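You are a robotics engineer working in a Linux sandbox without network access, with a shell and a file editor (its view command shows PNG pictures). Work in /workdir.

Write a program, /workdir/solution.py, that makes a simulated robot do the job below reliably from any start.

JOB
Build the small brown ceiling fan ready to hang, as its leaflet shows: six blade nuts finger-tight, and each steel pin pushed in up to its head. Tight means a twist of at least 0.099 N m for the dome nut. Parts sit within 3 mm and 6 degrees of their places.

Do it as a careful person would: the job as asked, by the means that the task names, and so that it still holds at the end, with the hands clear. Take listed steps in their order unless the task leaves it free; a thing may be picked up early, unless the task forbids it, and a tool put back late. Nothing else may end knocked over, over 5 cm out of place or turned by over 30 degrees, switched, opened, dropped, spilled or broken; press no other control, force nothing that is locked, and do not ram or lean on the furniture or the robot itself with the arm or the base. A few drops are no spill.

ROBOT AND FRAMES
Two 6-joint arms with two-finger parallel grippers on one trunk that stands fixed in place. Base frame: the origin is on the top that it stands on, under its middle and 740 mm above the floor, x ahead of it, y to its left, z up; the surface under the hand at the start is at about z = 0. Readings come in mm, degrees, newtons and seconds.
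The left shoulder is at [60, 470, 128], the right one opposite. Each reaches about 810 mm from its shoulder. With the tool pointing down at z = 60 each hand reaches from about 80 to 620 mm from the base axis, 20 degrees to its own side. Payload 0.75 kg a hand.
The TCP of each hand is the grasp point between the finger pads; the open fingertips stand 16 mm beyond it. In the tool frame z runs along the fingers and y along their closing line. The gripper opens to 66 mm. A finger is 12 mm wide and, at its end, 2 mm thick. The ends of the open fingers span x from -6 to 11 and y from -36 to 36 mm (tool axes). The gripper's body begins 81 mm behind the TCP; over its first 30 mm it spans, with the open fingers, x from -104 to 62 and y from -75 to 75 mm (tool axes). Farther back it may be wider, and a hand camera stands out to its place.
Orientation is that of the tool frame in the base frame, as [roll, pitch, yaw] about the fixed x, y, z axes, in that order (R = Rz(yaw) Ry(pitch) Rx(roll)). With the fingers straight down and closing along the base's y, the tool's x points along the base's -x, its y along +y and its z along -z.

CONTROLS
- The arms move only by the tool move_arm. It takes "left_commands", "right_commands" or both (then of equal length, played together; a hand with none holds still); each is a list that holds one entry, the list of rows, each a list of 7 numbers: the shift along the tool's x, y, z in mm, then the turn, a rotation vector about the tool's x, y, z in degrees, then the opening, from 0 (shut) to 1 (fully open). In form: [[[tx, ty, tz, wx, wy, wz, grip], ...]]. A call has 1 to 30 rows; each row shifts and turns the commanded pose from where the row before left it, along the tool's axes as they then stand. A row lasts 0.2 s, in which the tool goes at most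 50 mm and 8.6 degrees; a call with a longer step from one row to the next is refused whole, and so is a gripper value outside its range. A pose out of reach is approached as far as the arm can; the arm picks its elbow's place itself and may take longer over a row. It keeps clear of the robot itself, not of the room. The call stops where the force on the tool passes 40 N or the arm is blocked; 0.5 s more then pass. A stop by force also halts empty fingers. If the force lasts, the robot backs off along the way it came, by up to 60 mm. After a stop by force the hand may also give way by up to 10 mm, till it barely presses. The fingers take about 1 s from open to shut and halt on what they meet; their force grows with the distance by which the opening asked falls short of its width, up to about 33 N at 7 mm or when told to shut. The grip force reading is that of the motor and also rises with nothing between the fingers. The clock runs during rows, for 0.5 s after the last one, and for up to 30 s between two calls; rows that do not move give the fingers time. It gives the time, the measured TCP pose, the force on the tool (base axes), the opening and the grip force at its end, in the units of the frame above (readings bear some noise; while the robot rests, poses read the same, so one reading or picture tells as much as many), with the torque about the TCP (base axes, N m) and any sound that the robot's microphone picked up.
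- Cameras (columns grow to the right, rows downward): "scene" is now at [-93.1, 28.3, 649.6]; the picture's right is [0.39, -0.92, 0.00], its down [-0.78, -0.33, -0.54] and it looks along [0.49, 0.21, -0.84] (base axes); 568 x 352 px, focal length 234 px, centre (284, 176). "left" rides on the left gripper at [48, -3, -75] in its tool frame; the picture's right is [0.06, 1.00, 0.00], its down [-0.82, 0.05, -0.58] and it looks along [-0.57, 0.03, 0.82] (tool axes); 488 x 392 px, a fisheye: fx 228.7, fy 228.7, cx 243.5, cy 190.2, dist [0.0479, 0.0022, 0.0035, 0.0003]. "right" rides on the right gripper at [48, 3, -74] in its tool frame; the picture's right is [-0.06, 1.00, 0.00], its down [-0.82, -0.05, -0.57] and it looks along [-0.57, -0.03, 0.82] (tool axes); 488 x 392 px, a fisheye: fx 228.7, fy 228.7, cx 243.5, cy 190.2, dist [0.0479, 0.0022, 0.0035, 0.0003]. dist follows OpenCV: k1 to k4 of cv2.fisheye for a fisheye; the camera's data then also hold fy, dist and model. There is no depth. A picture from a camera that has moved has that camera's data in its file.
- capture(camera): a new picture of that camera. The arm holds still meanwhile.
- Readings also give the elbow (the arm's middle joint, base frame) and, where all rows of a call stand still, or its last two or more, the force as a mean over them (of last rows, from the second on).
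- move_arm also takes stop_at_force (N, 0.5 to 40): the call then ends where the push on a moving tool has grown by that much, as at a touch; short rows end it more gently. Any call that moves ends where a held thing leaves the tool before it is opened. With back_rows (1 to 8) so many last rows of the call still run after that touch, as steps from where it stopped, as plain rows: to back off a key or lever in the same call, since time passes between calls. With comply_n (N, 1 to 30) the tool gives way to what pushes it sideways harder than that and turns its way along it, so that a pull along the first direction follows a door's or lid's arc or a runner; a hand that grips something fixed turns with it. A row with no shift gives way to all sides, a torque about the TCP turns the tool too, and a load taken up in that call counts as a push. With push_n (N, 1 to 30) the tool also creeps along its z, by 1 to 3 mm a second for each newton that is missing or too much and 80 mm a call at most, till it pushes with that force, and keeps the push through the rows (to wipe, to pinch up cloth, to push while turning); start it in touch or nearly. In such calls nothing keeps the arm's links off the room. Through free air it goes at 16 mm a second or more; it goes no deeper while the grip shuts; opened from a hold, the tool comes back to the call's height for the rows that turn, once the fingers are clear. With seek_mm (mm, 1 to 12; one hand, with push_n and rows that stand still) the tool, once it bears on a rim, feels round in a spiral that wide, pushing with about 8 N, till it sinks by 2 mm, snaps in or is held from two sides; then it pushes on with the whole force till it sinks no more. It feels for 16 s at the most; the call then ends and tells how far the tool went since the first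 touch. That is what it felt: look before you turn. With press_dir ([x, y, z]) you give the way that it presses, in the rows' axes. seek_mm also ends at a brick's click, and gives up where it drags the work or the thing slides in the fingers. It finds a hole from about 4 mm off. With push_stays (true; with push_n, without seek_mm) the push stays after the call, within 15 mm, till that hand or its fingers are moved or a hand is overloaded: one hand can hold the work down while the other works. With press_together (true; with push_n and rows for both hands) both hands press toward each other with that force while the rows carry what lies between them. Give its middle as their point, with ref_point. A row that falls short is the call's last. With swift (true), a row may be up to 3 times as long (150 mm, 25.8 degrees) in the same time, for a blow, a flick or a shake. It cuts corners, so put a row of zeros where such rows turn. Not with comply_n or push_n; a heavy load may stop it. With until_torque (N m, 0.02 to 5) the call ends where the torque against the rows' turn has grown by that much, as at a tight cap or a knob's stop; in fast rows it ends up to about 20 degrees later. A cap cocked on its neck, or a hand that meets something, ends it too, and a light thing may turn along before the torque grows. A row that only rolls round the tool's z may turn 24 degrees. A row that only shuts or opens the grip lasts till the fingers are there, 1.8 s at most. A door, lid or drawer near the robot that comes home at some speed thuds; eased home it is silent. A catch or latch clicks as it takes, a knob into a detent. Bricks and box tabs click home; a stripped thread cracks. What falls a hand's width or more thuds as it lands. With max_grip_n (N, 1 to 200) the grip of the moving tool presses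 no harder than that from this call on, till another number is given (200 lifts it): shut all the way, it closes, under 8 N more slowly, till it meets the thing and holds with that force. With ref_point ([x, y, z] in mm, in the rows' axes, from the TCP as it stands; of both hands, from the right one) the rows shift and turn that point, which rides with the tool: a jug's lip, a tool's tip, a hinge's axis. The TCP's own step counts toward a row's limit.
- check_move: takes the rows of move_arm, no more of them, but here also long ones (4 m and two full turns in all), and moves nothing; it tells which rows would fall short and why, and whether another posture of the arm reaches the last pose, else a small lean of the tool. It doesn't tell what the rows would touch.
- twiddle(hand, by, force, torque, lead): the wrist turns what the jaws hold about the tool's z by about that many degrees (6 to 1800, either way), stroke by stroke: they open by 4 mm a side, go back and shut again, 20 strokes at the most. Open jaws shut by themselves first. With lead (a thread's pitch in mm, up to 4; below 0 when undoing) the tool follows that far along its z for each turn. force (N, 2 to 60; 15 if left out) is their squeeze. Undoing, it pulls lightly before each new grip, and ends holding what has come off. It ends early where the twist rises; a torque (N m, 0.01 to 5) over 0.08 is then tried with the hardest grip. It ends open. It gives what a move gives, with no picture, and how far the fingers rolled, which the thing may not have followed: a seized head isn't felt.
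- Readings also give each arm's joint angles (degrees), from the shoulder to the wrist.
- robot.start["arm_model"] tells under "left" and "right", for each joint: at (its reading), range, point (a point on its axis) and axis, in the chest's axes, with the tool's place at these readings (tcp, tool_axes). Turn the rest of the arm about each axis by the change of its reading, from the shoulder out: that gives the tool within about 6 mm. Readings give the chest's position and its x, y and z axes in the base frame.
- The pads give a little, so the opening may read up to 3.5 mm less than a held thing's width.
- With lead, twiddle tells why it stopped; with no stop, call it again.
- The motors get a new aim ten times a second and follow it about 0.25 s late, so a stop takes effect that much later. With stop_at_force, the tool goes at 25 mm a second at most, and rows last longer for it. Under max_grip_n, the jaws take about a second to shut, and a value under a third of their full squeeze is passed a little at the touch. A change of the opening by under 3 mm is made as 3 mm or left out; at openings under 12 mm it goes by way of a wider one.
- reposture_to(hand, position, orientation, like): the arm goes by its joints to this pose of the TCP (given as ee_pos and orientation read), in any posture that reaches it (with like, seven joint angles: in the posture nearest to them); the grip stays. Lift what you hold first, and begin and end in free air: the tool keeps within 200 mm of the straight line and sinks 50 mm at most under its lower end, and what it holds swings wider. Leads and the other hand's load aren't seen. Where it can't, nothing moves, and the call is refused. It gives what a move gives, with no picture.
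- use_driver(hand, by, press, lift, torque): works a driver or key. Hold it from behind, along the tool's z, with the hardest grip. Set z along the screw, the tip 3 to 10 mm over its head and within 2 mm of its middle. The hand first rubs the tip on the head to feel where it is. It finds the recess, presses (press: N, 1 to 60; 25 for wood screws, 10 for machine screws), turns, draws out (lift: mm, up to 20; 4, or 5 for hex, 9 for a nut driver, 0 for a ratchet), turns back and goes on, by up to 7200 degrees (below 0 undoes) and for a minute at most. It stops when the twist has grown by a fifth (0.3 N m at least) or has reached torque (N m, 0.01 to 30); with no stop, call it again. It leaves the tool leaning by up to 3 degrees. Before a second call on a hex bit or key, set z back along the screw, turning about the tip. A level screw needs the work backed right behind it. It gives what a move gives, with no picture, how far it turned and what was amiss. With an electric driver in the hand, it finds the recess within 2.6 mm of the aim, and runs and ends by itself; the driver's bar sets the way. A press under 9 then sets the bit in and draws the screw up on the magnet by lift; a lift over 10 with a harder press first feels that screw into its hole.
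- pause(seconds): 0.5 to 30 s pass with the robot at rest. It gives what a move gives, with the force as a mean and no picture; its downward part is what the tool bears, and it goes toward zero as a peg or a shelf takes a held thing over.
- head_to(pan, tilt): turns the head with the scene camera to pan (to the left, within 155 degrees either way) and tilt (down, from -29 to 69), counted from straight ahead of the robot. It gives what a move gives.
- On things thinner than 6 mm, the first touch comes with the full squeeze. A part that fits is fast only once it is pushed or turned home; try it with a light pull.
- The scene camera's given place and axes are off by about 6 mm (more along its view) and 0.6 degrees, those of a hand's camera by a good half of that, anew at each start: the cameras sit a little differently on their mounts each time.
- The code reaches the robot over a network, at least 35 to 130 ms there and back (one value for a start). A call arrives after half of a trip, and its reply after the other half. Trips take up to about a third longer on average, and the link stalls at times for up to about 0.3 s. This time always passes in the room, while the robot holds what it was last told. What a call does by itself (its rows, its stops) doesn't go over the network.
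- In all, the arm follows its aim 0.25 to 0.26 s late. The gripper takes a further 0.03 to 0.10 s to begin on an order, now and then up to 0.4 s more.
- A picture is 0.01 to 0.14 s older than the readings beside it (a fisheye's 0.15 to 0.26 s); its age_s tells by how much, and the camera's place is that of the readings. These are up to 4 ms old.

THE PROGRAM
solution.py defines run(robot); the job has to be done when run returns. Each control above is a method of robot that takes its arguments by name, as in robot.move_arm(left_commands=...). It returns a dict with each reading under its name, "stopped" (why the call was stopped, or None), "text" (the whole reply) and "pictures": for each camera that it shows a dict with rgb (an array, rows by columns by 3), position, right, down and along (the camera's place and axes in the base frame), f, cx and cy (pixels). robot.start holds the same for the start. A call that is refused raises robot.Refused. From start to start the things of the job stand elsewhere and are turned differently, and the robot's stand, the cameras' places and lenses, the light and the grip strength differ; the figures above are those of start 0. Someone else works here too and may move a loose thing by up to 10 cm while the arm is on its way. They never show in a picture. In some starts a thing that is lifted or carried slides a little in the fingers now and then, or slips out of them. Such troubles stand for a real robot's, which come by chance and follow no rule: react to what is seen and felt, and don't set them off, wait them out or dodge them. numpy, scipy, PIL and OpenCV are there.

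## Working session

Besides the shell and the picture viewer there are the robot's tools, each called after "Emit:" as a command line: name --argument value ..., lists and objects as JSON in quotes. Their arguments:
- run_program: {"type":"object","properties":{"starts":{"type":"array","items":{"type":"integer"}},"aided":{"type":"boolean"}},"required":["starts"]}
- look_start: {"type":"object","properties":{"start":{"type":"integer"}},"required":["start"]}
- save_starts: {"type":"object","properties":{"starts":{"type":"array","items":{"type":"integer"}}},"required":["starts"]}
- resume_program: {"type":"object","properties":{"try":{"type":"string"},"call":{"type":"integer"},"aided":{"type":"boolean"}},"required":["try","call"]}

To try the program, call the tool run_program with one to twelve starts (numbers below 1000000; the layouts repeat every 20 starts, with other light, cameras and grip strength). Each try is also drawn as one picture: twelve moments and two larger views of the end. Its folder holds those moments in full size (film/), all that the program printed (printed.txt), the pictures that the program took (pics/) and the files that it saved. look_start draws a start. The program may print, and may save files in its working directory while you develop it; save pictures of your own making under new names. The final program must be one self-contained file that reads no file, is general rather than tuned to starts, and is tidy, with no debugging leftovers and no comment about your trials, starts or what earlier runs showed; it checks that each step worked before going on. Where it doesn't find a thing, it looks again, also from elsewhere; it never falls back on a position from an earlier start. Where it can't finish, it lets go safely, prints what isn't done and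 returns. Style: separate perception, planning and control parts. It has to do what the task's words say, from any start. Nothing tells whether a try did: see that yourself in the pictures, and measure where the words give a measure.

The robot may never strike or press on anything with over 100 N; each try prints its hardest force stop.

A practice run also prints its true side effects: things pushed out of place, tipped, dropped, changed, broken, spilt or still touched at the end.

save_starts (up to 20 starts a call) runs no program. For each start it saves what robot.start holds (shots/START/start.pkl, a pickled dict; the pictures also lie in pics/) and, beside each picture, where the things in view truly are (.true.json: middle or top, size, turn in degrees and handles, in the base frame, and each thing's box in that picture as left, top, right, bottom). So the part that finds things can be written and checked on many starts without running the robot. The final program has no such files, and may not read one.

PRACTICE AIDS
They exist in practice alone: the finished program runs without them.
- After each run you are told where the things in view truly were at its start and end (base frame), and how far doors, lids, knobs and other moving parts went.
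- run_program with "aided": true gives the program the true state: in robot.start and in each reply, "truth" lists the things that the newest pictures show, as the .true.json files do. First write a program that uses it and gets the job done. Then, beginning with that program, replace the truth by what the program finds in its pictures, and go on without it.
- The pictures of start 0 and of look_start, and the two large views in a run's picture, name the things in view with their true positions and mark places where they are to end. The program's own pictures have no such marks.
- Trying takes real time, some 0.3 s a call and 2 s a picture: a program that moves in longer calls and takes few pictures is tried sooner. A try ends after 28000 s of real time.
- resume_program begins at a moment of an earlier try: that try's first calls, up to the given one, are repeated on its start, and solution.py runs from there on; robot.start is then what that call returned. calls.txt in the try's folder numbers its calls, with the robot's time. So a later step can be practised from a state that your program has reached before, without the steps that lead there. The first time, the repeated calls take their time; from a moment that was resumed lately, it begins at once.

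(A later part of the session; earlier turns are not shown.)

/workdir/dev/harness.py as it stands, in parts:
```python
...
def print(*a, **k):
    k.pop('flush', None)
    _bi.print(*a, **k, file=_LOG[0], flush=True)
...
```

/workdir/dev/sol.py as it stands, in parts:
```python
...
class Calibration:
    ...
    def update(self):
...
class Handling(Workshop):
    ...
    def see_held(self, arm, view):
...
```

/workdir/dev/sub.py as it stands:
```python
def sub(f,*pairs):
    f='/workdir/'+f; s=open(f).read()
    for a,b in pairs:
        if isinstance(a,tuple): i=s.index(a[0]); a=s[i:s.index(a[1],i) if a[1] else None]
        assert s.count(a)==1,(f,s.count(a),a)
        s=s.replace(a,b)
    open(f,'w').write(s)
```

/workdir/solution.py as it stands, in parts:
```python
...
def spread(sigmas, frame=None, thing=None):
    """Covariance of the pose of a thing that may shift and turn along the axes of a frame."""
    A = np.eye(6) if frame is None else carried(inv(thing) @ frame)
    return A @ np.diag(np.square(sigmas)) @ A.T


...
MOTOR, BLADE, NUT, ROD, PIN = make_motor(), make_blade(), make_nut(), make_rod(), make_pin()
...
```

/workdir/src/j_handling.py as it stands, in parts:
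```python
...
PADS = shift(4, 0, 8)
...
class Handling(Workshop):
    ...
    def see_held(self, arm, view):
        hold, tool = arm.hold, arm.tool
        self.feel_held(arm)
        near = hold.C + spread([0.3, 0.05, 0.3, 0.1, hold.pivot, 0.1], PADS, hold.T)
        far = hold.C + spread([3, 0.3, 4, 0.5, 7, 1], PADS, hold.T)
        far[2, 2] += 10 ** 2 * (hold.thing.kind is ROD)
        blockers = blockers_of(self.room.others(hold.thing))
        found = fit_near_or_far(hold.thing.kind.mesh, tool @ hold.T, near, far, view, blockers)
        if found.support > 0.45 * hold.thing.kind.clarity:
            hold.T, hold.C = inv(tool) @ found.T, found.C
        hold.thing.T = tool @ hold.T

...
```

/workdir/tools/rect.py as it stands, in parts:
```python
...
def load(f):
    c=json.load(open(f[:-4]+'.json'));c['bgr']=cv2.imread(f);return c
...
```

```bash
cd /workdir; cat > tools/far.py <<'EOF'
import re,sys,glob,numpy as np
for f in sorted(sum((glob.glob(f'/workdir/runs/{r}_*/log.txt') for r in sys.argv[1:]),[])):
    kind='';L=[l for l in open(f)]; ev=[]
    for i,l in enumerate(L):
        m=re.match(r'> take \w+ (\D+)\(',l)
        if m: kind=m[1]; ev.append(None)
        m=re.match(r'\s+#(\d+) see_held(\+far)? s([\d.]+) n(\d+) c([-\d.]+).*\[(.*)\]',l)
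        if m:
            rec=(float(m[3]),int(m[4]),float(m[5]),np.array(m[6].split(),float))
            if m[2]: ev[-1][3]=rec
            else: ev.append([int(m[1]),kind,rec,None])
    def pick(e):
        a,b=e[2],e[3]
        return b if b and b[0]+.2*b[2]>a[0]+.2*a[2]+0.05 and b[1]>.75*a[1] else a
    for k,e in enumerate(ev):
        if e and pick(e) is e[3]:
            d=e[3][3]; nxt=[]
            for g in ev[k+1:k+3]:
                if g is None: break
                nxt.append('%.2f:%s'%(pick(g)[0],np.round(pick(g)[3][[0,2,4]]).astype(int)))
            print(f.split('/')[-2][:3],f.split('/')[-2][9:],'#%d'%e[0],e[1][:7],'%.2f>%.2f'%(e[2][0],e[3][0]),'n%d>%d'%(e[2][1],e[3][1]),np.round(d[[0,2,4]]).astype(int),'then',*nxt)
EOF
python tools/far.py 030 031 032
```

```text
030 30 #131 nut 0.75>0.82 n54>54 [-3  2 17] then 0.81:[ 0 -2  0] 0.81:[ 0 -1  0]
030 30 #225 nut 0.69>0.81 n56>57 [ 3 -5 -6] then 0.90:[0 0 2]
030 30 #359 nut 0.75>0.86 n56>59 [ 2 -3 -7] then 0.78:[0 0 0] 0.85:[ 2 -5 -6]
030 30 #368 nut 0.68>0.85 n60>62 [ 2 -5 -6] then 0.80:[ 1 -1  1]
030 30 #453 nut 0.65>0.71 n54>55 [-3  4 19] then 0.87:[ 0  0 -1] 0.78:[ 0 -1  0]
030 30 #637 nut 0.78>0.86 n55>52 [-3  3 15] then 0.82:[ 0  0 -1] 0.70:[ 0 -1  0]
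030 30 #738 nut 0.71>0.82 n56>65 [ 0 -8 -6] then 0.78:[1 0 1]
030 31 #107 nut 0.63>0.78 n57>63 [ 0 -5 -6] then 0.70:[0 1 1]
030 31 #184 nut 0.67>0.85 n65>64 [ 0  0 18] then
030 31 #303 blade 0.72>0.86 n445>459 [0 1 7] then 0.83:[0 0 0] 0.84:[0 0 1]
030 31 #347 nut 0.56>0.69 n59>63 [ 1 -6 -5] then 0.74:[0 1 1]
030 31 #416 nut 0.74>0.85 n56>56 [ 1 -3 -7] then
030 31 #622 nut 0.77>0.86 n58>63 [-1  2 14] then 0.77:[-1  0 -4] 0.76:[0 0 0]
030 31 #629 nut 0.68>0.77 n57>59 [-1  0 -4] then 0.76:[0 0 0]
030 31 #722 nut 0.76>0.97 n61>60 [ 0  2 34] then 0.76:[0 0 0]
030 32 #152 nut 0.36>0.85 n62>63 [  3  -4 -24] then 0.91:[ 0  0 -1] 0.81:[0 0 0]
030 33 #160 nut 0.79>0.89 n60>59 [ 2 -4 -3] then 0.91:[0 0 0]
030 34 #91 blade 0.65>0.79 n482>501 [0 1 6] then 0.76:[0 0 0] 0.80:[0 0 1]
030 34 #135 nut 0.59>0.87 n57>63 [ 1 -7 -4] then 0.79:[0 1 0] 0.85:[0 0 0]
030 34 #166 nut 0.75>0.83 n59>62 [ 1 -3 -7] then 0.75:[0 0 0] 0.86:[ 0 -2  0]
030 34 #180 nut 0.68>0.84 n62>65 [-1  3 16] then
030 34 #257 nut 0.60>0.82 n59>56 [ 1  0 19] then 0.74:[-1  0 -2] 0.78:[ -2   5 -12]
030 34 #265 nut 0.66>0.78 n60>61 [ -2   5 -12] then 0.69:[-1  2  0] 0.83:[ 4 -9  1]
030 34 #269 nut 0.77>0.83 n59>59 [ 4 -9  1] then
030 34 #302 nut 0.71>0.83 n59>67 [ 1 -7 -5] then 0.74:[0 0 1]
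030 34 #489 nut 0.74>0.90 n60>62 [ 3 -8 -2] then 0.86:[0 1 0] 0.75:[0 0 0]
030 34 #525 nut 0.72>0.77 n60>59 [ 0 -2 -2] then 0.74:[0 0 0] 0.71:[-1 -2  0]
030 34 #601 nut 0.67>0.73 n57>63 [ 1 -1 -5] then 0.92:[-1 -2 -7] 0.80:[ 0 -1  2]
030 34 #606 nut 0.71>0.92 n62>66 [-1 -2 -7] then 0.80:[ 0 -1  2] 0.72:[ 1 -1  1]
030 34 #651 nut 0.44>0.88 n58>65 [-1 -5 -6] then 0.85:[ 0 -1  2] 0.76:[ 0 -1  0]
030 34 #707 nut 0.66>0.86 n62>64 [-1 -4 -6] then 0.81:[0 0 1] 0.75:[ 1 -2  0]
030 34 #761 nut 0.67>0.82 n60>62 [-1  3 16] then 0.90:[0 0 0]
030 34 #781 nut 0.76>0.83 n56>63 [ 1 -1 -7] then 0.77:[0 0 0] 0.71:[-1 -1  0]
030 34 #793 nut 0.65>0.76 n61>61 [0 0 9] then 0.84:[ 0 -1  1] 0.88:[  1  -3 -13]
030 34 #803 nut 0.70>0.88 n59>62 [  1  -3 -13] then
030 34 #847 nut 0.77>0.92 n65>63 [ 2 -4 -6] then
030 34 #877 nut 0.67>0.73 n59>59 [-1  3 17] then 0.90:[ 0 -1  0] 0.81:[ 0 -1  0]
030 34 #923 nut 0.65>0.73 n57>59 [ 1 -1 -1] then 0.93:[ 1 -6 -7] 0.88:[-1  1  1]
030 34 #939 nut 0.57>0.93 n60>65 [ 1 -6 -7] then 0.88:[-1  1  1] 0.72:[ 1 -4  1]
030 34 #947 nut 0.68>0.72 n65>66 [ 1 -4  1] then 0.79:[0 1 0] 0.81:[0 0 0]
030 35 #224 nut 0.79>0.87 n59>65 [ 0 -4 -8] then
030 35 #332 nut 0.68>0.89 n61>65 [-2  0 31] then 0.60:[ 3 -2 -1] 0.78:[-1 -1 -2]
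030 35 #343 nut 0.65>0.75 n62>61 [-1  1 23] then
030 35 #364 nut 0.73>0.81 n60>67 [ 2 -4 -8] then 0.78:[0 0 0] 0.66:[ 0 -2  0]
030 35 #440 nut 0.78>0.85 n65>67 [ 0  0 22] then 0.89:[-2  6  4]
030 35 #443 nut 0.74>0.89 n69>66 [-2  6  4] then
030 35 #529 nut 0.54>0.81 n56>56 [-1  3 19] then
030 35 #684 nut 0.38>0.55 n59>67 [ 3 -7 -6] then 0.92:[-2  8 19]
030 35 #686 nut 0.76>0.92 n60>59 [-2  8 19] then
030 35 #786 nut 0.62>0.81 n59>67 [ 1 -4 -9] then 0.59:[ 0 -2  2]
030 37 #143 rod 0.67>0.80 n302>267 [ 4 -1 13] then 0.81:[-1  0  0]
030 37 #410 trim ri 0.79>0.88 n47>89 [ 2 -5 -2] then 0.85:[0 0 1]
031 38 #184 cup can 0.36>0.70 n319>391 [ 0 -1 -2] then 0.65:[0 0 0] 0.63:[0 0 0]
031 39 #309 reel 0.71>0.79 n290>292 [ 1 -5 -4] then 0.89:[ 0  0 -1]
031 40 #231 nut 0.77>0.96 n53>50 [-3  0 14] then 0.95:[0 0 0]
031 41 #116 nut 0.64>0.75 n63>65 [-1  6 13] then 0.83:[-1 -1 -8] 0.80:[-1  7 12]
031 41 #125 nut 0.73>0.83 n62>74 [-1 -1 -8] then 0.80:[-1  7 12]
031 41 #127 nut 0.69>0.80 n65>65 [-1  7 12] then
031 41 #141 nut 0.70>0.79 n61>60 [-1  0 -3] then 0.74:[0 0 0]
031 41 #212 nut 0.71>0.84 n60>58 [-3  5 -5] then
031 41 #296 nut 0.78>0.84 n66>66 [ 2 -5 -4] then 0.80:[0 0 0] 0.73:[ 1 -4 -3]
031 41 #306 nut 0.65>0.73 n64>64 [ 1 -4 -3] then 0.77:[0 0 1]
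031 42 #213 pin 0.66>0.73 n86>86 [0 0 0] then
031 42 #229 pin 0.42>0.49 n77>77 [ 3 -5  0] then 0.75:[ 1 -1  0] 0.77:[ 0  0 -1]
031 42 #345 pin 0.49>0.67 n79>82 [ 0 -1 -1] then 0.74:[ 0  0 -1] 0.81:[0 0 0]
031 43 #243 cup can 0.34>0.77 n402>397 [ 0 -1 -1] then 0.69:[0 0 0] 0.64:[0 0 0]
031 43 #429 pin 0.60>0.74 n81>81 [1 0 0] then
031 44 #88 nut 0.75>0.89 n63>61 [-1  3 13] then 0.76:[0 0 0]
031 44 #117 nut 0.67>0.80 n61>62 [-1  4 12] then 0.86:[0 0 1]
031 44 #144 nut 0.62>0.70 n61>59 [ 0  4 20] then 0.80:[ 0  1 13] 0.86:[0 0 1]
031 44 #151 nut 0.74>0.80 n59>63 [ 0  1 13] then 0.86:[0 0 1]
031 44 #182 nut 0.72>0.82 n62>64 [ 0 -1 -5] then 0.74:[0 0 0]
031 44 #259 nut 0.73>0.79 n64>67 [-1  1 -4] then 0.91:[0 0 0]
031 44 #293 nut 0.72>0.82 n64>66 [-3  5 -9] then 0.76:[0 0 0]
031 44 #317 nut 0.64>0.91 n64>58 [ 1  2 15] then 0.85:[ 0  1 -1]
031 44 #349 nut 0.73>0.88 n62>60 [-1  4 14] then 0.88:[ 0 -1  0]
031 45 #100 nut 0.74>0.81 n60>56 [ 0  0 11] then 0.86:[ 0 -1  0]
031 45 #180 nut 0.79>0.85 n58>55 [ 1 -3 -4] then
031 45 #219 nut 0.79>0.87 n59>67 [ -3   3 -15] then 0.91:[ 4 -4  2]
031 45 #228 nut 0.76>0.91 n60>64 [ 4 -4  2] then
032 46 #465 reel 0.76>0.82 n231>233 [0 2 3] then
032 47 #56 rod 0.64>0.73 n293>284 [ 1 11  1] then 0.48:[0 7 9] 0.51:[0 1 2]
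032 47 #59 rod 0.38>0.48 n299>312 [0 7 9] then 0.51:[0 1 2] 0.48:[1 1 2]
032 48 #258 pin 0.79>0.84 n84>75 [ 1 -2  7] then 0.73:[-1  2 -6]
032 48 #263 pin 0.68>0.73 n81>81 [-1  2 -6] then
032 49 #265 shackle 0.53>0.56 n328>329 [-3  5 11] then 0.76:[0 0 0] 0.75:[0 0 0]
032 49 #298 pin 0.72>0.80 n93>94 [ 4 -7  1] then 0.82:[ 0  0 -1]
032 49 #409 pin 0.42>0.56 n85>68 [ 4  1 13] then 0.76:[ -4   1 -11]
032 49 #414 pin 0.29>0.76 n72>80 [ -4   1 -11] then
032 49 #451 pin 0.70>0.81 n89>88 [ 2 -4  0] then 0.70:[ 0  0 -1] 0.67:[0 0 0]
032 50 #139 bell ca 0.50>0.97 n283>282 [6 2 4] then 0.96:[0 0 0] 0.95:[0 0 0]
032 50 #197 cup can 0.72>0.82 n369>397 [ 0 -1 -1] then 0.77:[0 0 0] 0.78:[ 0 -1  0]
032 51 #255 cup can 0.63>0.72 n412>414 [ 0 -2 -2] then 0.73:[0 0 0] 0.69:[0 0 0]
```

```bash
cd /workdir; cat > /tmp/e.py <<'EOF'
exec(open('dev/sub.py').read())
sub('src/j_handling.py',
("""        far = hold.C + spread([3, 0.3, 4, 0.5, 7, 1], PADS, hold.T)
        far[2, 2] += 10 ** 2 * (hold.thing.kind is ROD)
""","""        far = hold.C + spread([3, 0.3, 4, 0.5, 2.5 if hold.thing.kind is PIN else 7, 1], PADS, hold.T)
        far[2, 2] += 10 ** 2 * (hold.thing.kind is ROD)
"""))
EOF
python /tmp/e.py; cat > /tmp/x.py <<'EOF'

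LIMIT = 3900
EOF
tools/build.sh dev/harness.py dev/x_full.py /tmp/x.py; python tools/lint.py solution.py | grep UNDEF
```

```text
(no output)
```

Emit:
run_program --starts '[52,53,54,55,56,57,58,59]' --aided true

```text
start 52: the program ran to its end; ended at 2061 s after 1221 calls; force stops 0; side effects: none; picture: runs/033_start52/film.png
truly, at the start (base frame, mm): short fan blade middle [392.0, -12.0, 8.0], turned 0.0 degrees; short fan blade middle [377.0, -112.0, 8.0], turned -1.0 degrees; short fan blade middle [331.0, -245.0, 8.0], turned -14.0 degrees; down rod middle [385.0, 490.0, 105.0], turned -90.0 degrees; steel pin middle [440.0, 410.0, 15.0], turned -177.0 degrees; bell canopy middle [232.0, 315.0, 33.0], turned -110.0 degrees; trim ring middle [349.0, 315.0, 6.0], turned -88.0 degrees; cup canopy middle [256.0, 454.0, 27.0], turned -95.0 degrees; shackle middle [379.0, 382.0, 31.0], turned -82.0 degrees; steel pin middle [480.0, 410.0, 15.0], turned -3.0 degrees; rubber reel middle [430.0, 335.0, 23.0], turned 0.0 degrees; steel pin middle [520.0, 410.0, 15.0], turned -177.0 degrees; dome nut middle [420.0, 149.0, 8.0], turned -114.0 degrees; dome nut middle [459.0, 94.0, 8.0], turned -125.0 degrees; dome nut middle [385.0, 245.0, 8.0], turned -57.0 degrees; dome nut middle [484.0, 218.0, 8.0], turned -128.0 degrees
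truly, at the end (base frame, mm): short fan blade middle [156.0, 155.0, 80.0], turned 178.0 degrees; short fan blade middle [420.0, -6.0, 80.0], turned -62.0 degrees; short fan blade middle [427.0, 303.0, 80.0], turned 58.0 degrees; down rod middle [334.0, 150.0, 205.0], turned -88.0 degrees; bell canopy middle [335.0, 150.0, 131.0], turned -64.0 degrees; trim ring middle [335.0, 150.0, 170.0], turned -56.0 degrees; cup canopy middle [334.0, 150.0, 203.0], turned 156.0 degrees; shackle middle [334.0, 151.0, 303.0], turned -92.0 degrees; steel pin middle [334.0, 151.0, 285.0], turned 180.0 degrees; rubber reel middle [334.0, 150.0, 321.0], turned 178.0 degrees; steel pin middle [334.0, 151.0, 320.0], turned -1.0 degrees; dome nut middle [388.0, 198.0, 86.0], turned -118.0 degrees; dome nut middle [350.0, 221.0, 86.0], turned -173.0 degrees; dome nut middle [266.0, 174.0, 86.0], turned -13.0 degrees; dome nut middle [387.0, 101.0, 86.0], turned -6.0 degrees; dome nut middle [265.0, 129.0, 86.0], turned -133.0 degrees

start 53: the program ran to its end; ended at 2063 s after 1127 calls; force stops 0; side effects: none; picture: runs/033_start53/film.png
truly, at the start (base frame, mm): short fan blade middle [358.0, -14.0, 8.0], turned 1.0 degrees; short fan blade middle [382.0, -116.0, 8.0], turned -1.0 degrees; short fan blade middle [331.0, -260.0, 8.0], turned -13.0 degrees; down rod middle [385.0, 490.0, 105.0], turned -90.0 degrees; steel pin middle [440.0, 410.0, 15.0], turned -177.0 degrees; bell canopy middle [237.0, 330.0, 33.0], turned -93.0 degrees; trim ring middle [398.0, 281.0, 6.0], turned -85.0 degrees; cup canopy middle [237.0, 447.0, 27.0], turned -91.0 degrees; shackle middle [360.0, 375.0, 31.0], turned -81.0 degrees; steel pin middle [480.0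, 410.0, 15.0], turned -3.0 degrees; rubber reel middle [430.0, 335.0, 23.0], turned 0.0 degrees; steel pin middle [520.0, 410.0, 15.0], turned -177.0 degrees; dome nut middle [503.0, 344.0, 8.0], turned -113.0 degrees; dome nut middle [377.0, 236.0, 8.0], turned -96.0 degrees; dome nut middle [472.0, 300.0, 8.0], turned -109.0 degrees; dome nut middle [456.0, 98.0, 8.0], turned -112.0 degrees
truly, at the end (base frame, mm): short fan blade middle [156.0, 150.0, 80.0], turned -180.0 degrees; short fan blade middle [425.0, -1.0, 80.0], turned -60.0 degrees; short fan blade middle [421.0, 308.0, 80.0], turned 60.0 degrees; down rod middle [334.0, 152.0, 205.0], turned -89.0 degrees; bell canopy middle [334.0, 152.0, 131.0], turned -42.0 degrees; trim ring middle [334.0, 152.0, 170.0], turned -151.0 degrees; cup canopy middle [334.0, 152.0, 203.0], turned 171.0 degrees; shackle middle [334.0, 152.0, 303.0], turned -90.0 degrees; steel pin middle [334.0, 153.0, 285.0], turned 2.0 degrees; rubber reel middle [334.0, 152.0, 321.0], turned 180.0 degrees; steel pin middle [334.0, 153.0, 320.0], turned -180.0 degrees; dome nut middle [265.0, 173.0, 86.0], turned 109.0 degrees; dome nut middle [386.0, 202.0, 86.0], turned -52.0 degrees; dome nut middle [266.0, 129.0, 86.0], turned -134.0 degrees; dome nut middle [350.0, 82.0, 86.0], turned -6.0 degrees; dome nut middle [348.0, 223.0, 86.0], turned -52.0 degrees

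start 54: the program ran to its end; ended at 2230 s after 1273 calls; force stops 0; side effects: none; picture: runs/033_start54/film.png
truly, at the start (base frame, mm): short fan blade middle [365.0, -9.0, 8.0], turned 3.0 degrees; short fan blade middle [370.0, -112.0, 8.0], turned 0.0 degrees; short fan blade middle [396.0, -246.0, 8.0], turned 13.0 degrees; down rod middle [385.0, 490.0, 105.0], turned -90.0 degrees; steel pin middle [440.0, 410.0, 15.0], turned -177.0 degrees; bell canopy middle [236.0, 301.0, 33.0], turned -93.0 degrees; trim ring middle [322.0, 318.0, 6.0], turned -100.0 degrees; cup canopy middle [227.0, 438.0, 27.0], turned -79.0 degrees; shackle middle [361.0, 417.0, 31.0], turned -127.0 degrees; steel pin middle [480.0, 410.0, 15.0], turned -3.0 degrees; rubber reel middle [430.0, 335.0, 23.0], turned 0.0 degrees; steel pin middle [520.0, 410.0, 15.0], turned -177.0 degrees; dome nut middle [422.0, 244.0, 8.0], turned -86.0 degrees; dome nut middle [423.0, 91.0, 8.0], turned -113.0 degrees; dome nut middle [418.0, 174.0, 8.0], turned -122.0 degrees; dome nut middle [466.0, 81.0, 8.0], turned -76.0 degrees
truly, at the end (base frame, mm): short fan blade middle [159.0, 163.0, 80.0], turned 176.0 degrees; short fan blade middle [417.0, -7.0, 80.0], turned -64.0 degrees; short fan blade middle [435.0, 301.0, 80.0], turned 56.0 degrees; down rod middle [337.0, 152.0, 205.0], turned -91.0 degrees; bell canopy middle [338.0, 152.0, 131.0], turned -49.0 degrees; trim ring middle [338.0, 152.0, 170.0], turned -117.0 degrees; cup canopy middle [337.0, 152.0, 203.0], turned -165.0 degrees; shackle middle [337.0, 153.0, 303.0], turned 86.0 degrees; steel pin middle [337.0, 153.0, 285.0], turned 177.0 degrees; rubber reel middle [337.0, 152.0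, 321.0], turned 176.0 degrees; steel pin middle [337.0, 153.0, 320.0], turned 176.0 degrees; dome nut middle [267.0, 134.0, 86.0], turned 101.0 degrees; dome nut middle [270.0, 178.0, 86.0], turned 106.0 degrees; dome nut middle [388.0, 101.0, 86.0], turned -6.0 degrees; dome nut middle [393.0, 198.0, 86.0], turned 61.0 degrees; dome nut middle [348.0, 81.0, 86.0], turned 168.0 degrees

start 55: the program ran to its end; ended at 2265 s after 1272 calls; force stops 0; side effects: none; picture: runs/033_start55/film.png
truly, at the start (base frame, mm): short fan blade middle [345.0, -2.0, 8.0], turned -4.0 degrees; short fan blade middle [381.0, -111.0, 8.0], turned 1.0 degrees; short fan blade middle [402.0, -218.0, 8.0], turned 4.0 degrees; down rod middle [385.0, 490.0, 105.0], turned -90.0 degrees; steel pin middle [440.0, 410.0, 15.0], turned -177.0 degrees; bell canopy middle [161.0, 224.0, 33.0], turned -105.0 degrees; trim ring middle [339.0, 275.0, 6.0], turned -113.0 degrees; cup canopy middle [270.0, 380.0, 27.0], turned -96.0 degrees; shackle middle [442.0, 282.0, 31.0], turned -89.0 degrees; steel pin middle [480.0, 410.0, 15.0], turned -3.0 degrees; rubber reel middle [430.0, 335.0, 23.0], turned 0.0 degrees; steel pin middle [520.0, 410.0, 15.0], turned -177.0 degrees; dome nut middle [373.0, 394.0, 8.0], turned -108.0 degrees; dome nut middle [495.0, 306.0, 8.0], turned -94.0 degrees; dome nut middle [443.0, 136.0, 8.0], turned -63.0 degrees; dome nut middle [491.0, 178.0, 8.0], turned -78.0 degrees
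truly, at the end (base frame, mm): short fan blade middle [156.0, 160.0, 80.0], turned 176.0 degrees; short fan blade middle [415.0, -9.0, 80.0], turned -64.0 degrees; short fan blade middle [432.0, 299.0, 80.0], turned 56.0 degrees; down rod middle [334.0, 150.0, 205.0], turned -89.0 degrees; bell canopy middle [335.0, 150.0, 131.0], turned -42.0 degrees; trim ring middle [335.0, 150.0, 170.0], turned -26.0 degrees; cup canopy middle [335.0, 150.0, 203.0], turned -155.0 degrees; shackle middle [334.0, 150.0, 303.0], turned -94.0 degrees; steel pin middle [334.0, 150.0, 285.0], turned 178.0 degrees; rubber reel middle [334.0, 150.0, 321.0], turned 176.0 degrees; steel pin middle [334.0, 151.0, 320.0], turned 176.0 degrees; dome nut middle [265.0, 131.0, 86.0], turned -74.0 degrees; dome nut middle [267.0, 176.0, 86.0], turned 165.0 degrees; dome nut middle [353.0, 220.0, 86.0], turned -173.0 degrees; dome nut middle [346.0, 79.0, 86.0], turned 167.0 degrees; dome nut middle [390.0, 196.0, 86.0], turned -176.0 degrees

start 56: the program ran to its end; ended at 2103 s after 1192 calls; force stops 0; side effects: none; picture: runs/033_start56/film.png
truly, at the start (base frame, mm): short fan blade middle [317.0, -6.0, 8.0], turned 4.0 degrees; short fan blade middle [370.0, -112.0, 8.0], turned 0.0 degrees; short fan blade middle [357.0, -220.0, 8.0], turned -4.0 degrees; down rod middle [385.0, 490.0, 105.0], turned -90.0 degrees; steel pin middle [440.0, 410.0, 15.0], turned -177.0 degrees; bell canopy middle [173.0, 288.0, 33.0], turned -83.0 degrees; trim ring middle [300.0, 302.0, 6.0], turned -78.0 degrees; cup canopy middle [233.0, 448.0, 27.0], turned -102.0 degrees; shackle middle [369.0, 367.0, 31.0], turned -65.0 degrees; steel pin middle [480.0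, 410.0, 15.0], turned -3.0 degrees; rubber reel middle [430.0, 335.0, 23.0], turned 0.0 degrees; steel pin middle [520.0, 410.0, 15.0], turned -177.0 degrees; dome nut middle [483.0, 311.0, 8.0], turned -55.0 degrees; dome nut middle [450.0, 129.0, 8.0], turned -64.0 degrees; dome nut middle [497.0, 39.0, 8.0], turned -127.0 degrees; dome nut middle [411.0, 91.0, 8.0], turned -111.0 degrees
truly, at the end (base frame, mm): short fan blade middle [156.0, 158.0, 80.0], turned 177.0 degrees; short fan blade middle [417.0, -7.0, 80.0], turned -63.0 degrees; short fan blade middle [430.0, 302.0, 80.0], turned 57.0 degrees; down rod middle [334.0, 151.0, 205.0], turned -89.0 degrees; bell canopy middle [334.0, 150.0, 131.0], turned -6.0 degrees; trim ring middle [335.0, 150.0, 170.0], turned -90.0 degrees; cup canopy middle [334.0, 150.0, 203.0], turned 157.0 degrees; shackle middle [334.0, 151.0, 303.0], turned -92.0 degrees; steel pin middle [334.0, 151.0, 285.0], turned 179.0 degrees; rubber reel middle [334.0, 150.0, 321.0], turned 177.0 degrees; steel pin middle [334.0, 151.0, 320.0], turned 178.0 degrees; dome nut middle [265.0, 131.0, 86.0], turned 161.0 degrees; dome nut middle [267.0, 175.0, 86.0], turned 43.0 degrees; dome nut middle [390.0, 197.0, 86.0], turned -116.0 degrees; dome nut middle [352.0, 221.0, 86.0], turned 68.0 degrees; dome nut middle [347.0, 80.0, 86.0], turned 168.0 degrees

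start 57: the program ran to its end; ended at 2996 s after 1500 calls; force stops 0; side effects: none; picture: runs/033_start57/film.png
truly, at the start (base frame, mm): short fan blade middle [348.0, -1.0, 8.0], turned 2.0 degrees; short fan blade middle [366.0, -116.0, 8.0], turned -2.0 degrees; short fan blade middle [508.0, -224.0, 8.0], turned 0.0 degrees; down rod middle [385.0, 490.0, 105.0], turned -90.0 degrees; steel pin middle [440.0, 410.0, 15.0], turned -177.0 degrees; bell canopy middle [255.0, 313.0, 33.0], turned -88.0 degrees; trim ring middle [367.0, 243.0, 6.0], turned -56.0 degrees; cup canopy middle [240.0, 475.0, 27.0], turned -95.0 degrees; shackle middle [399.0, 381.0, 31.0], turned -67.0 degrees; steel pin middle [480.0, 410.0, 15.0], turned -3.0 degrees; rubber reel middle [430.0, 335.0, 23.0], turned 0.0 degrees; steel pin middle [520.0, 410.0, 15.0], turned -177.0 degrees; dome nut middle [459.0, 195.0, 8.0], turned -69.0 degrees; dome nut middle [504.0, 285.0, 8.0], turned -106.0 degrees; dome nut middle [417.0, 75.0, 8.0], turned -120.0 degrees; dome nut middle [486.0, 140.0, 8.0], turned -55.0 degrees
truly, at the end (base frame, mm): short fan blade middle [159.0, 165.0, 80.0], turned 175.0 degrees; short fan blade middle [414.0, -8.0, 80.0], turned -65.0 degrees; short fan blade middle [436.0, 300.0, 80.0], turned 55.0 degrees; down rod middle [337.0, 152.0, 205.0], turned -94.0 degrees; bell canopy middle [337.0, 152.0, 131.0], turned -45.0 degrees; trim ring middle [337.0, 152.0, 170.0], turned 178.0 degrees; cup canopy middle [480.0, 288.0, 27.0], turned 75.0 degrees; shackle middle [278.0, 377.0, 14.0], turned -114.0 degrees; steel pin middle [480.0, 410.0, 15.0], turned -3.0 degrees; rubber reel middle [216.0, 71.0, 10.0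], turned -121.0 degrees; dome nut middle [267.0, 134.0, 86.0], turned 164.0 degrees; dome nut middle [270.0, 179.0, 86.0], turned 164.0 degrees; dome nut middle [356.0, 221.0, 86.0], turned -51.0 degrees; dome nut middle [387.0, 101.0, 86.0], turned 176.0 degrees; dome nut middle [347.0, 81.0, 86.0], turned 105.0 degrees; red lead middle [295.0, -522.0, 3.0]
ine 67, in call
    return self._answer()
           ~~~~~~~~~~~~^^
    nap()
    ~~~^^
       ~~~~~~~~~~~~~^^^^^^^^^^^^^^^^^^^^
<run_path>.Overtime

start 58: the program ran to its end; ended at 2326 s after 1375 calls; force stops 0; side effects: none; picture: runs/033_start58/film.png
truly, at the start (base frame, mm): short fan blade middle [385.0, -2.0, 8.0], turned -2.0 degrees; short fan blade middle [361.0, -114.0, 8.0], turned -3.0 degrees; short fan blade middle [411.0, -256.0, 8.0], turned -8.0 degrees; down rod middle [385.0, 490.0, 105.0], turned -90.0 degrees; steel pin middle [440.0, 410.0, 15.0], turned -177.0 degrees; bell canopy middle [216.0, 316.0, 33.0], turned -58.0 degrees; trim ring middle [348.0, 346.0, 6.0], turned -90.0 degrees; cup canopy middle [267.0, 450.0, 27.0], turned -68.0 degrees; shackle middle [375.0, 427.0, 31.0], turned -98.0 degrees; steel pin middle [480.0, 410.0, 15.0], turned -3.0 degrees; rubber reel middle [430.0, 335.0, 23.0], turned 0.0 degrees; steel pin middle [520.0, 410.0, 15.0], turned -177.0 degrees; dome nut middle [458.0, 235.0, 8.0], turned -66.0 degrees; dome nut middle [408.0, 225.0, 8.0], turned -109.0 degrees; dome nut middle [436.0, 151.0, 8.0], turned -70.0 degrees; dome nut middle [448.0, 84.0, 8.0], turned -81.0 degrees
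truly, at the end (base frame, mm): short fan blade middle [156.0, 156.0, 80.0], turned 178.0 degrees; short fan blade middle [417.0, -6.0, 80.0], turned -63.0 degrees; short fan blade middle [429.0, 302.0, 80.0], turned 57.0 degrees; down rod middle [334.0, 151.0, 205.0], turned -89.0 degrees; bell canopy middle [334.0, 151.0, 131.0], turned 3.0 degrees; trim ring middle [334.0, 151.0, 170.0], turned -120.0 degrees; cup canopy middle [334.0, 151.0, 203.0], turned -156.0 degrees; shackle middle [334.0, 151.0, 303.0], turned -92.0 degrees; steel pin middle [334.0, 151.0, 285.0], turned 179.0 degrees; rubber reel middle [334.0, 150.0, 321.0], turned 178.0 degrees; steel pin middle [334.0, 151.0, 320.0], turned -2.0 degrees; dome nut middle [266.0, 175.0, 86.0], turned 162.0 degrees; dome nut middle [389.0, 198.0, 86.0], turned -54.0 degrees; dome nut middle [351.0, 221.0, 86.0], turned 124.0 degrees; dome nut middle [265.0, 131.0, 86.0], turned 44.0 degrees; dome nut middle [347.0, 80.0, 86.0], turned 168.0 degrees

start 59: the program ran to its end; ended at 2144 s after 1285 calls; force stops 0; side effects: none; picture: runs/033_start59/film.png
truly, at the start (base frame, mm): short fan blade middle [329.0, -5.0, 8.0], turned -4.0 degrees; short fan blade middle [345.0, -116.0, 8.0], turned 1.0 degrees; short fan blade middle [414.0, -262.0, 8.0], turned -14.0 degrees; down rod middle [385.0, 490.0, 105.0], turned -90.0 degrees; steel pin middle [440.0, 410.0, 15.0], turned -177.0 degrees; bell canopy middle [199.0, 315.0, 33.0], turned -87.0 degrees; trim ring middle [317.0, 312.0, 6.0], turned -109.0 degrees; cup canopy middle [227.0, 457.0, 27.0], turned -61.0 degrees; shackle middle [357.0, 431.0, 31.0], turned -93.0 degrees; steel pin middle [480.0, 410.0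, 15.0], turned -3.0 degrees; rubber reel middle [430.0, 335.0, 23.0], turned 0.0 degrees; steel pin middle [520.0, 410.0, 15.0], turned -177.0 degrees; dome nut middle [459.0, 211.0, 8.0], turned -85.0 degrees; dome nut middle [405.0, 370.0, 8.0], turned -62.0 degrees; dome nut middle [460.0, 290.0, 8.0], turned -93.0 degrees; dome nut middle [434.0, 68.0, 8.0], turned -62.0 degrees
truly, at the end (base frame, mm): short fan blade middle [157.0, 150.0, 80.0], turned 179.0 degrees; short fan blade middle [423.0, -5.0, 80.0], turned -61.0 degrees; short fan blade middle [424.0, 304.0, 80.0], turned 59.0 degrees; down rod middle [335.0, 149.0, 205.0], turned -85.0 degrees; bell canopy middle [335.0, 149.0, 131.0], turned -24.0 degrees; trim ring middle [334.0, 149.0, 170.0], turned -134.0 degrees; cup canopy middle [335.0, 149.0, 203.0], turned -36.0 degrees; shackle middle [335.0, 150.0, 303.0], turned 90.0 degrees; steel pin middle [335.0, 150.0, 285.0], turned -179.0 degrees; rubber reel middle [335.0, 149.0, 321.0], turned 180.0 degrees; steel pin middle [334.0, 150.0, 320.0], turned 0.0 degrees; dome nut middle [388.0, 102.0, 86.0], turned -1.0 degrees; dome nut middle [266.0, 172.0, 86.0], turned 112.0 degrees; dome nut middle [266.0, 127.0, 86.0], turned -132.0 degrees; dome nut middle [349.0, 220.0, 86.0], turned -174.0 degrees; dome nut middle [388.0, 198.0, 86.0], turned -175.0 degrees
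```

```bash
cd /workdir; for n in 52 53 54 55 56 57 58 59; do echo "--- $n"; grep -E "^trouble|^> (search|park|line_up|reseat)|^maxrss|^< (pinch|feed_pin)" runs/033_start$n/log.txt | cut -c1-70 | tr '\n' ';' | sed 's/< //g; s/> //g; s/trouble: the/T:/g'; echo; done
```

```text
--- 52
T: nut has slid in the fingers;park blade(369,-114,8)  @261;park nut(379,241,7)  @400;park reel(425,330,23)  @519;park blade(321,-248,8)  @541;park nut(421,190,7)  @595;park nut(414,143,7)  @690;T: nut is not where it was;search nut [478.49 181.02   7.63]  @730;feed_pin True;pinch 37.50;park trim ring(342,312,5)  @950;feed_pin True;pinch 36.30;feed_pin True;pinch 37.80;maxrss 333 calls 1221 t 2060.5 cpu 130 {'reposture_to': 19, 'move_arm';
--- 53
park nut(421,92,7)  @232;park blade(393,-110,8)  @268;T: blade is not where it was;search blade [ 393.4  -110.1     8.25]  @272;park trim ring(404,287,6)  @477;park reel(436,341,22)  @501;park nut(383,242,7)  @524;park nut(417,192,7)  @546;park blade(343,-253,8)  @571;feed_pin True;pinch 37.50;feed_pin True;pinch 36.70;feed_pin True;pinch 38.10;maxrss 335 calls 1127 t 2062.7 cpu 150 {'reposture_to': 8, 'move_arm':;
--- 54
park nut(421,85,7)  @246;park blade(366,-115,8)  @280;park reel(430,330,23)  @527;park blade(390,-252,8)  @551;park nut(416,167,7)  @601;park nut(452,155,7)  @695;T: left arm was stopped: stopped in row 9 (left hand): the h;search pin [439.54 405.73  57.74]  @882;feed_pin True;pinch 37.50;feed_pin True;pinch 37.00;feed_pin True;pinch 38.00;maxrss 336 calls 1273 t 2229.6 cpu 138 {'reposture_to': 14, 'move_arm';
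--- 55
park bell canopy(159,223,33)  @46;T: bell canopy is not where it was;search bell canopy [159.85 223.53  33.  ]  @50;park nut(408,97,7)  @63;park blade(380,-109,8)  @303;T: nut is not where it was;search nut [477.38  88.53   6.9 ]  @433;park reel(428,335,23)  @558;park shackle(440,282,30)  @580;park blade(401,-217,8)  @600;park nut(425,175,7)  @644;park nut(441,136,7)  @747;T: nut has slid in the fingers;feed_pin True;pinch 37.80;park trim ring(336,275,6)  @1008;feed_pin True;pinch 36.80;feed_pin True;pinch 38.10;maxrss 342 calls 1272 t 2264.5 cpu 157 {'reposture_to': 17, 'move_arm';
--- 56
search pin  @41;T: nut is not where it was;search nut [474.82 306.13   7.62]  @100;park nut(399,90,7)  @276;park blade(358,-111,8)  @298;park nut(389,226,7)  @433;park reel(418,334,22)  @539;park blade(344,-220,8)  @560;park nut(437,128,7)  @607;park nut(485,38,7)  @691;feed_pin True;pinch 37.40;feed_pin True;pinch 36.50;feed_pin True;pinch 37.80;maxrss 336 calls 1192 t 2103.4 cpu 145 {'reposture_to': 16, 'move_arm';
--- 57
park nut(410,111,7)  @43;park nut(411,73,7) 1.00  @43;T: left arm was stopped: out of reach;park nut(411,73,6)  @50;park nut(410,111,7)  @94;T: nut has slid in the fingers;T: nut has slid in the fingers;park trim ring(360,242,5)  @588;park reel(424,334,22)  @612;park nut(498,284,7)  @634;park shackle(392,380,30)  @655;T: left arm was stopped: stopped in row 5 (left hand): the h;search shackle [339.8  339.    75.29]  @668;park blade(501,-222,8)  @684;T: left arm was stopped: stopped in row 8 (left hand): the h;search nut [151.91 -99.    47.4 ]  @762;park nut(167,-108,6)  @881;T: nut is not where it was;search nut [165.05 -35.12   7.89]  @917;feed_pin True;pinch 37.40;T: cup canopy is not where it was;search cup canopy [333.4  154.4  329.34]  @1204;search cup canopy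  @1271;trouble: no cup canopy is to be found;search cup canopy  @1319;trouble: no cup canopy is to be found;search cup canopy  @1375;trouble: no cup canopy is to be found;search cup canopy  @1419;trouble: no cup canopy is to be found;search cup canopy  @1459;maxrss 345 calls 1499 t 2991.6 cpu 321 {'reposture_to': 14, 'move_arm';
--- 58
T: left arm was stopped: stopped in row 7 (left hand): the h;search blade [410.56 -71.26 108.6 ]  @318;T: left arm was stopped: stopped in row 8 (left hand): the h;search blade [380.09 -95.33  44.65]  @346;park reel(427,338,23)  @554;park nut(406,228,7)  @576;park blade(413,-252,8)  @597;park nut(435,154,7)  @722;T: nut is not where it was;search nut [291.41   0.7    7.48]  @757;T: nut is not where it was;search nut [292.53   1.28   7.5 ]  @781;park nut(299,66,7)  @793;T: nut has slid in the fingers;T: nut has slid in the fingers;T: nut has slid in the fingers;feed_pin True;pinch 37.60;reseat shackle#14 [ 0.74  0.19 -0.21 -0.17 -0.03 -5.05]  @1216;feed_pin True;pinch 36.50;feed_pin True;pinch 38.00;maxrss 345 calls 1375 t 2325.5 cpu 160 {'reposture_to': 18, 'move_arm';
--- 59
search pin  @45;park blade(343,-118,8)  @281;T: nut has slid in the fingers;T: left hand is held back;T: nut has slid in the fingers;park reel(430,331,23)  @615;park blade(411,-263,8)  @636;park nut(440,168,7)  @684;park nut(433,64,7)  @785;feed_pin True;pinch 37.60;feed_pin True;pinch 36.30;feed_pin True;pinch 37.60;maxrss 333 calls 1285 t 2144.5 cpu 124 {'reposture_to': 14, 'move_arm';
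```

```bash
cd /workdir; cat > tools/tw.py <<'EOF'
import pickle,sys,re
for run in sys.argv[1:]:
    L=pickle.load(open(f'/workdir/runs/{run}/log.pkl','rb')); last={}; m0=0
    marks={}
    for l in open(f'/workdir/runs/{run}/log.txt'):
        m=re.match(r'> (\w+) .*@(\d+)',l)
        if m and m[1] in ('mount','pinch','insert_pin','insert','reseat','put'): marks.setdefault(int(m[2]),[]).append((l.split()[2] if m[1]=='mount' else m[1]))
    out=[]; on=False
    for n in sorted(k for k in L if k!='start'):
        T=L[n][2].get('truth',[]) or []
        d={}
        for t in T:
            x,y,z=t['centre']
            if abs(x-335)<8 and abs(y-150)<8:
                if 'motor' in t['name']: d['M']=(t['yaw']+180)%180-90
                if 'rod' in t['name'] and z<210: d['R']=(t['yaw']+180)%180-90; on=True
                if 'shackle' in t['name'] and z<310: d['S']=(t['yaw']+180)%180-90
        ch={k:v for k,v in d.items() if last.get(k)!=v}
        last.update(d)
        if ch and on: out.append(','.join('%s%+d'%kv for kv in ch.items()))
        if n in marks and on: out.append('['+' '.join(marks[n])+']')
    print(run,'M%+d'%last.get('M',99),' '.join(out))
EOF
python tools/tw.py 033_start5{2,3,4,5,6,8,9}
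```

```text
033_start52 M-1 R-1 [pin#10] M-1 [insert_pin] [pinch] R-2 R+4 R-6 R-1 [bell] [insert] R+0 [trim] [put] [insert] [cup] [insert] [shackle#14] [insert] S+0 [pin#15] [insert_pin] S-1 [pinch] S-2 R+4,S+4 R+1,S-6 R+3,S+0 [reel#16] [insert] [pin#17] [insert_pin] S-1 [pinch] S-2 S-1 S-2 R+6,S+3 R-1,S-6 R+2,S-2 [pin#15]
033_start53 M+1 R+2 [pin#10] [insert_pin] R+1 [pinch] R+0 R-1 R-2 R-1 R-2 R+3 R-7 R-2 [bell] [insert] [trim] [insert] [cup] [insert] [shackle#14] [insert] S+0 [pin#15] [insert_pin] S+1 S-1 S+1 [pinch] S+0 S-1 R+4,S+5 R+1,S-5 S+0 [reel#16] [insert] S+1 S+2 R+2 [pin#17] [insert_pin] S+1 S+3 S+4 [pinch] S+3 S+2 R+1,S+1 S+0 R+2 R+6,S+5 R-2,S-4 R+1,S+0 [pin#15]
033_start54 M-3 R-1 [pin#10] [pin#10] [insert_pin] R-2 [pinch] R-3 R-6 R-7 R+0 R-10 R-5 [bell] [insert] R-6 [trim] [insert] [cup] [insert] [shackle#14] [insert] S-4 [pin#15] [insert_pin] [pinch] S-5 S-4 S-5 R+1,S+4 R+0,S-7 R-1,S-1 [reel#16] [insert] S-2 [pin#17] [insert_pin] S+0 S+1 S+0 [pinch] S-1 S-2 S-3 S-4 R+3,S+0 R-5,S-9 R-1,S-5 S-4 [pin#15]
033_start55 M-3 R-2 [pin#10] [insert_pin] [pinch] R-3 R-5 R-6 R-5 R+2 R-8 R-4 R-3 [bell] [insert] [trim] [put] [insert] [cup] [insert] [shackle#14] [insert] S-3 [pin#15] [insert_pin] [pinch] S-2 S-3 S-2 S-3 R+2,S+3 R-1,S-7 R+2,S-2 S-1 [reel#16] [insert] [pin#17] [insert_pin] S-3 R+3 S-2 S-3 [pinch] R+1,S-5 R+4,S+2 R-2,S-8 R+1,S-4 [pin#15]
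033_start56 M-2 R-2 [pin#10] [insert_pin] [pinch] R-3 R-5 R+1 R-9 R-4 [bell] [insert] [trim] [insert] [cup] [insert] [shackle#14] [insert] S-1 [pin#15] [insert_pin] S-2 [pinch] S-3 S-4 R+4,S+4 R+1,S-6 S+0 [reel#16] [insert] R+0 S-1 S+0 R+1 [pin#17] [insert_pin] S-1 S+1 R+0 [pinch] S-1 S-2 S-3 R+5,S+2 R-3,S-7 R+1,S-3 S-2 [pin#15]
033_start58 M-2 R-2 [pin#10] [insert_pin] [pinch] R-3 R+3 R-7 R-2 [bell] [insert] [trim] [insert] [cup] [insert] [shackle#14] [insert] S-5 [reseat] S-6 S-1 [pin#15] [insert_pin] S+0 S-1 S-2 S-1 S-2 [pinch] R+3,S+3 R+0,S-6 S-2 S-1 [reel#16] [insert] [pin#17] [insert_pin] S-2 S-3 S-4 [pinch] R+4,S+3 R-3,S-7 R+1,S-2 [pin#15]
033_start59 M+0 R+3 [pin#10] [insert_pin] R+2 R+0 [pinch] R-1 R+6 R-4 R+1 [bell] [insert] [trim] [insert] [cup] [insert] [shackle#14] [insert] S+0 [pin#15] [insert_pin] S+1 S+0 [pinch] R+7,S+7 R+4,S-2 S+2 [reel#16] [insert] S+3 [pin#17] [insert_pin] S+2 [pinch] S+0 S-1 S-2 R+9,S+4 R+1,S-4 R+5,S+0 [pin#15]
```

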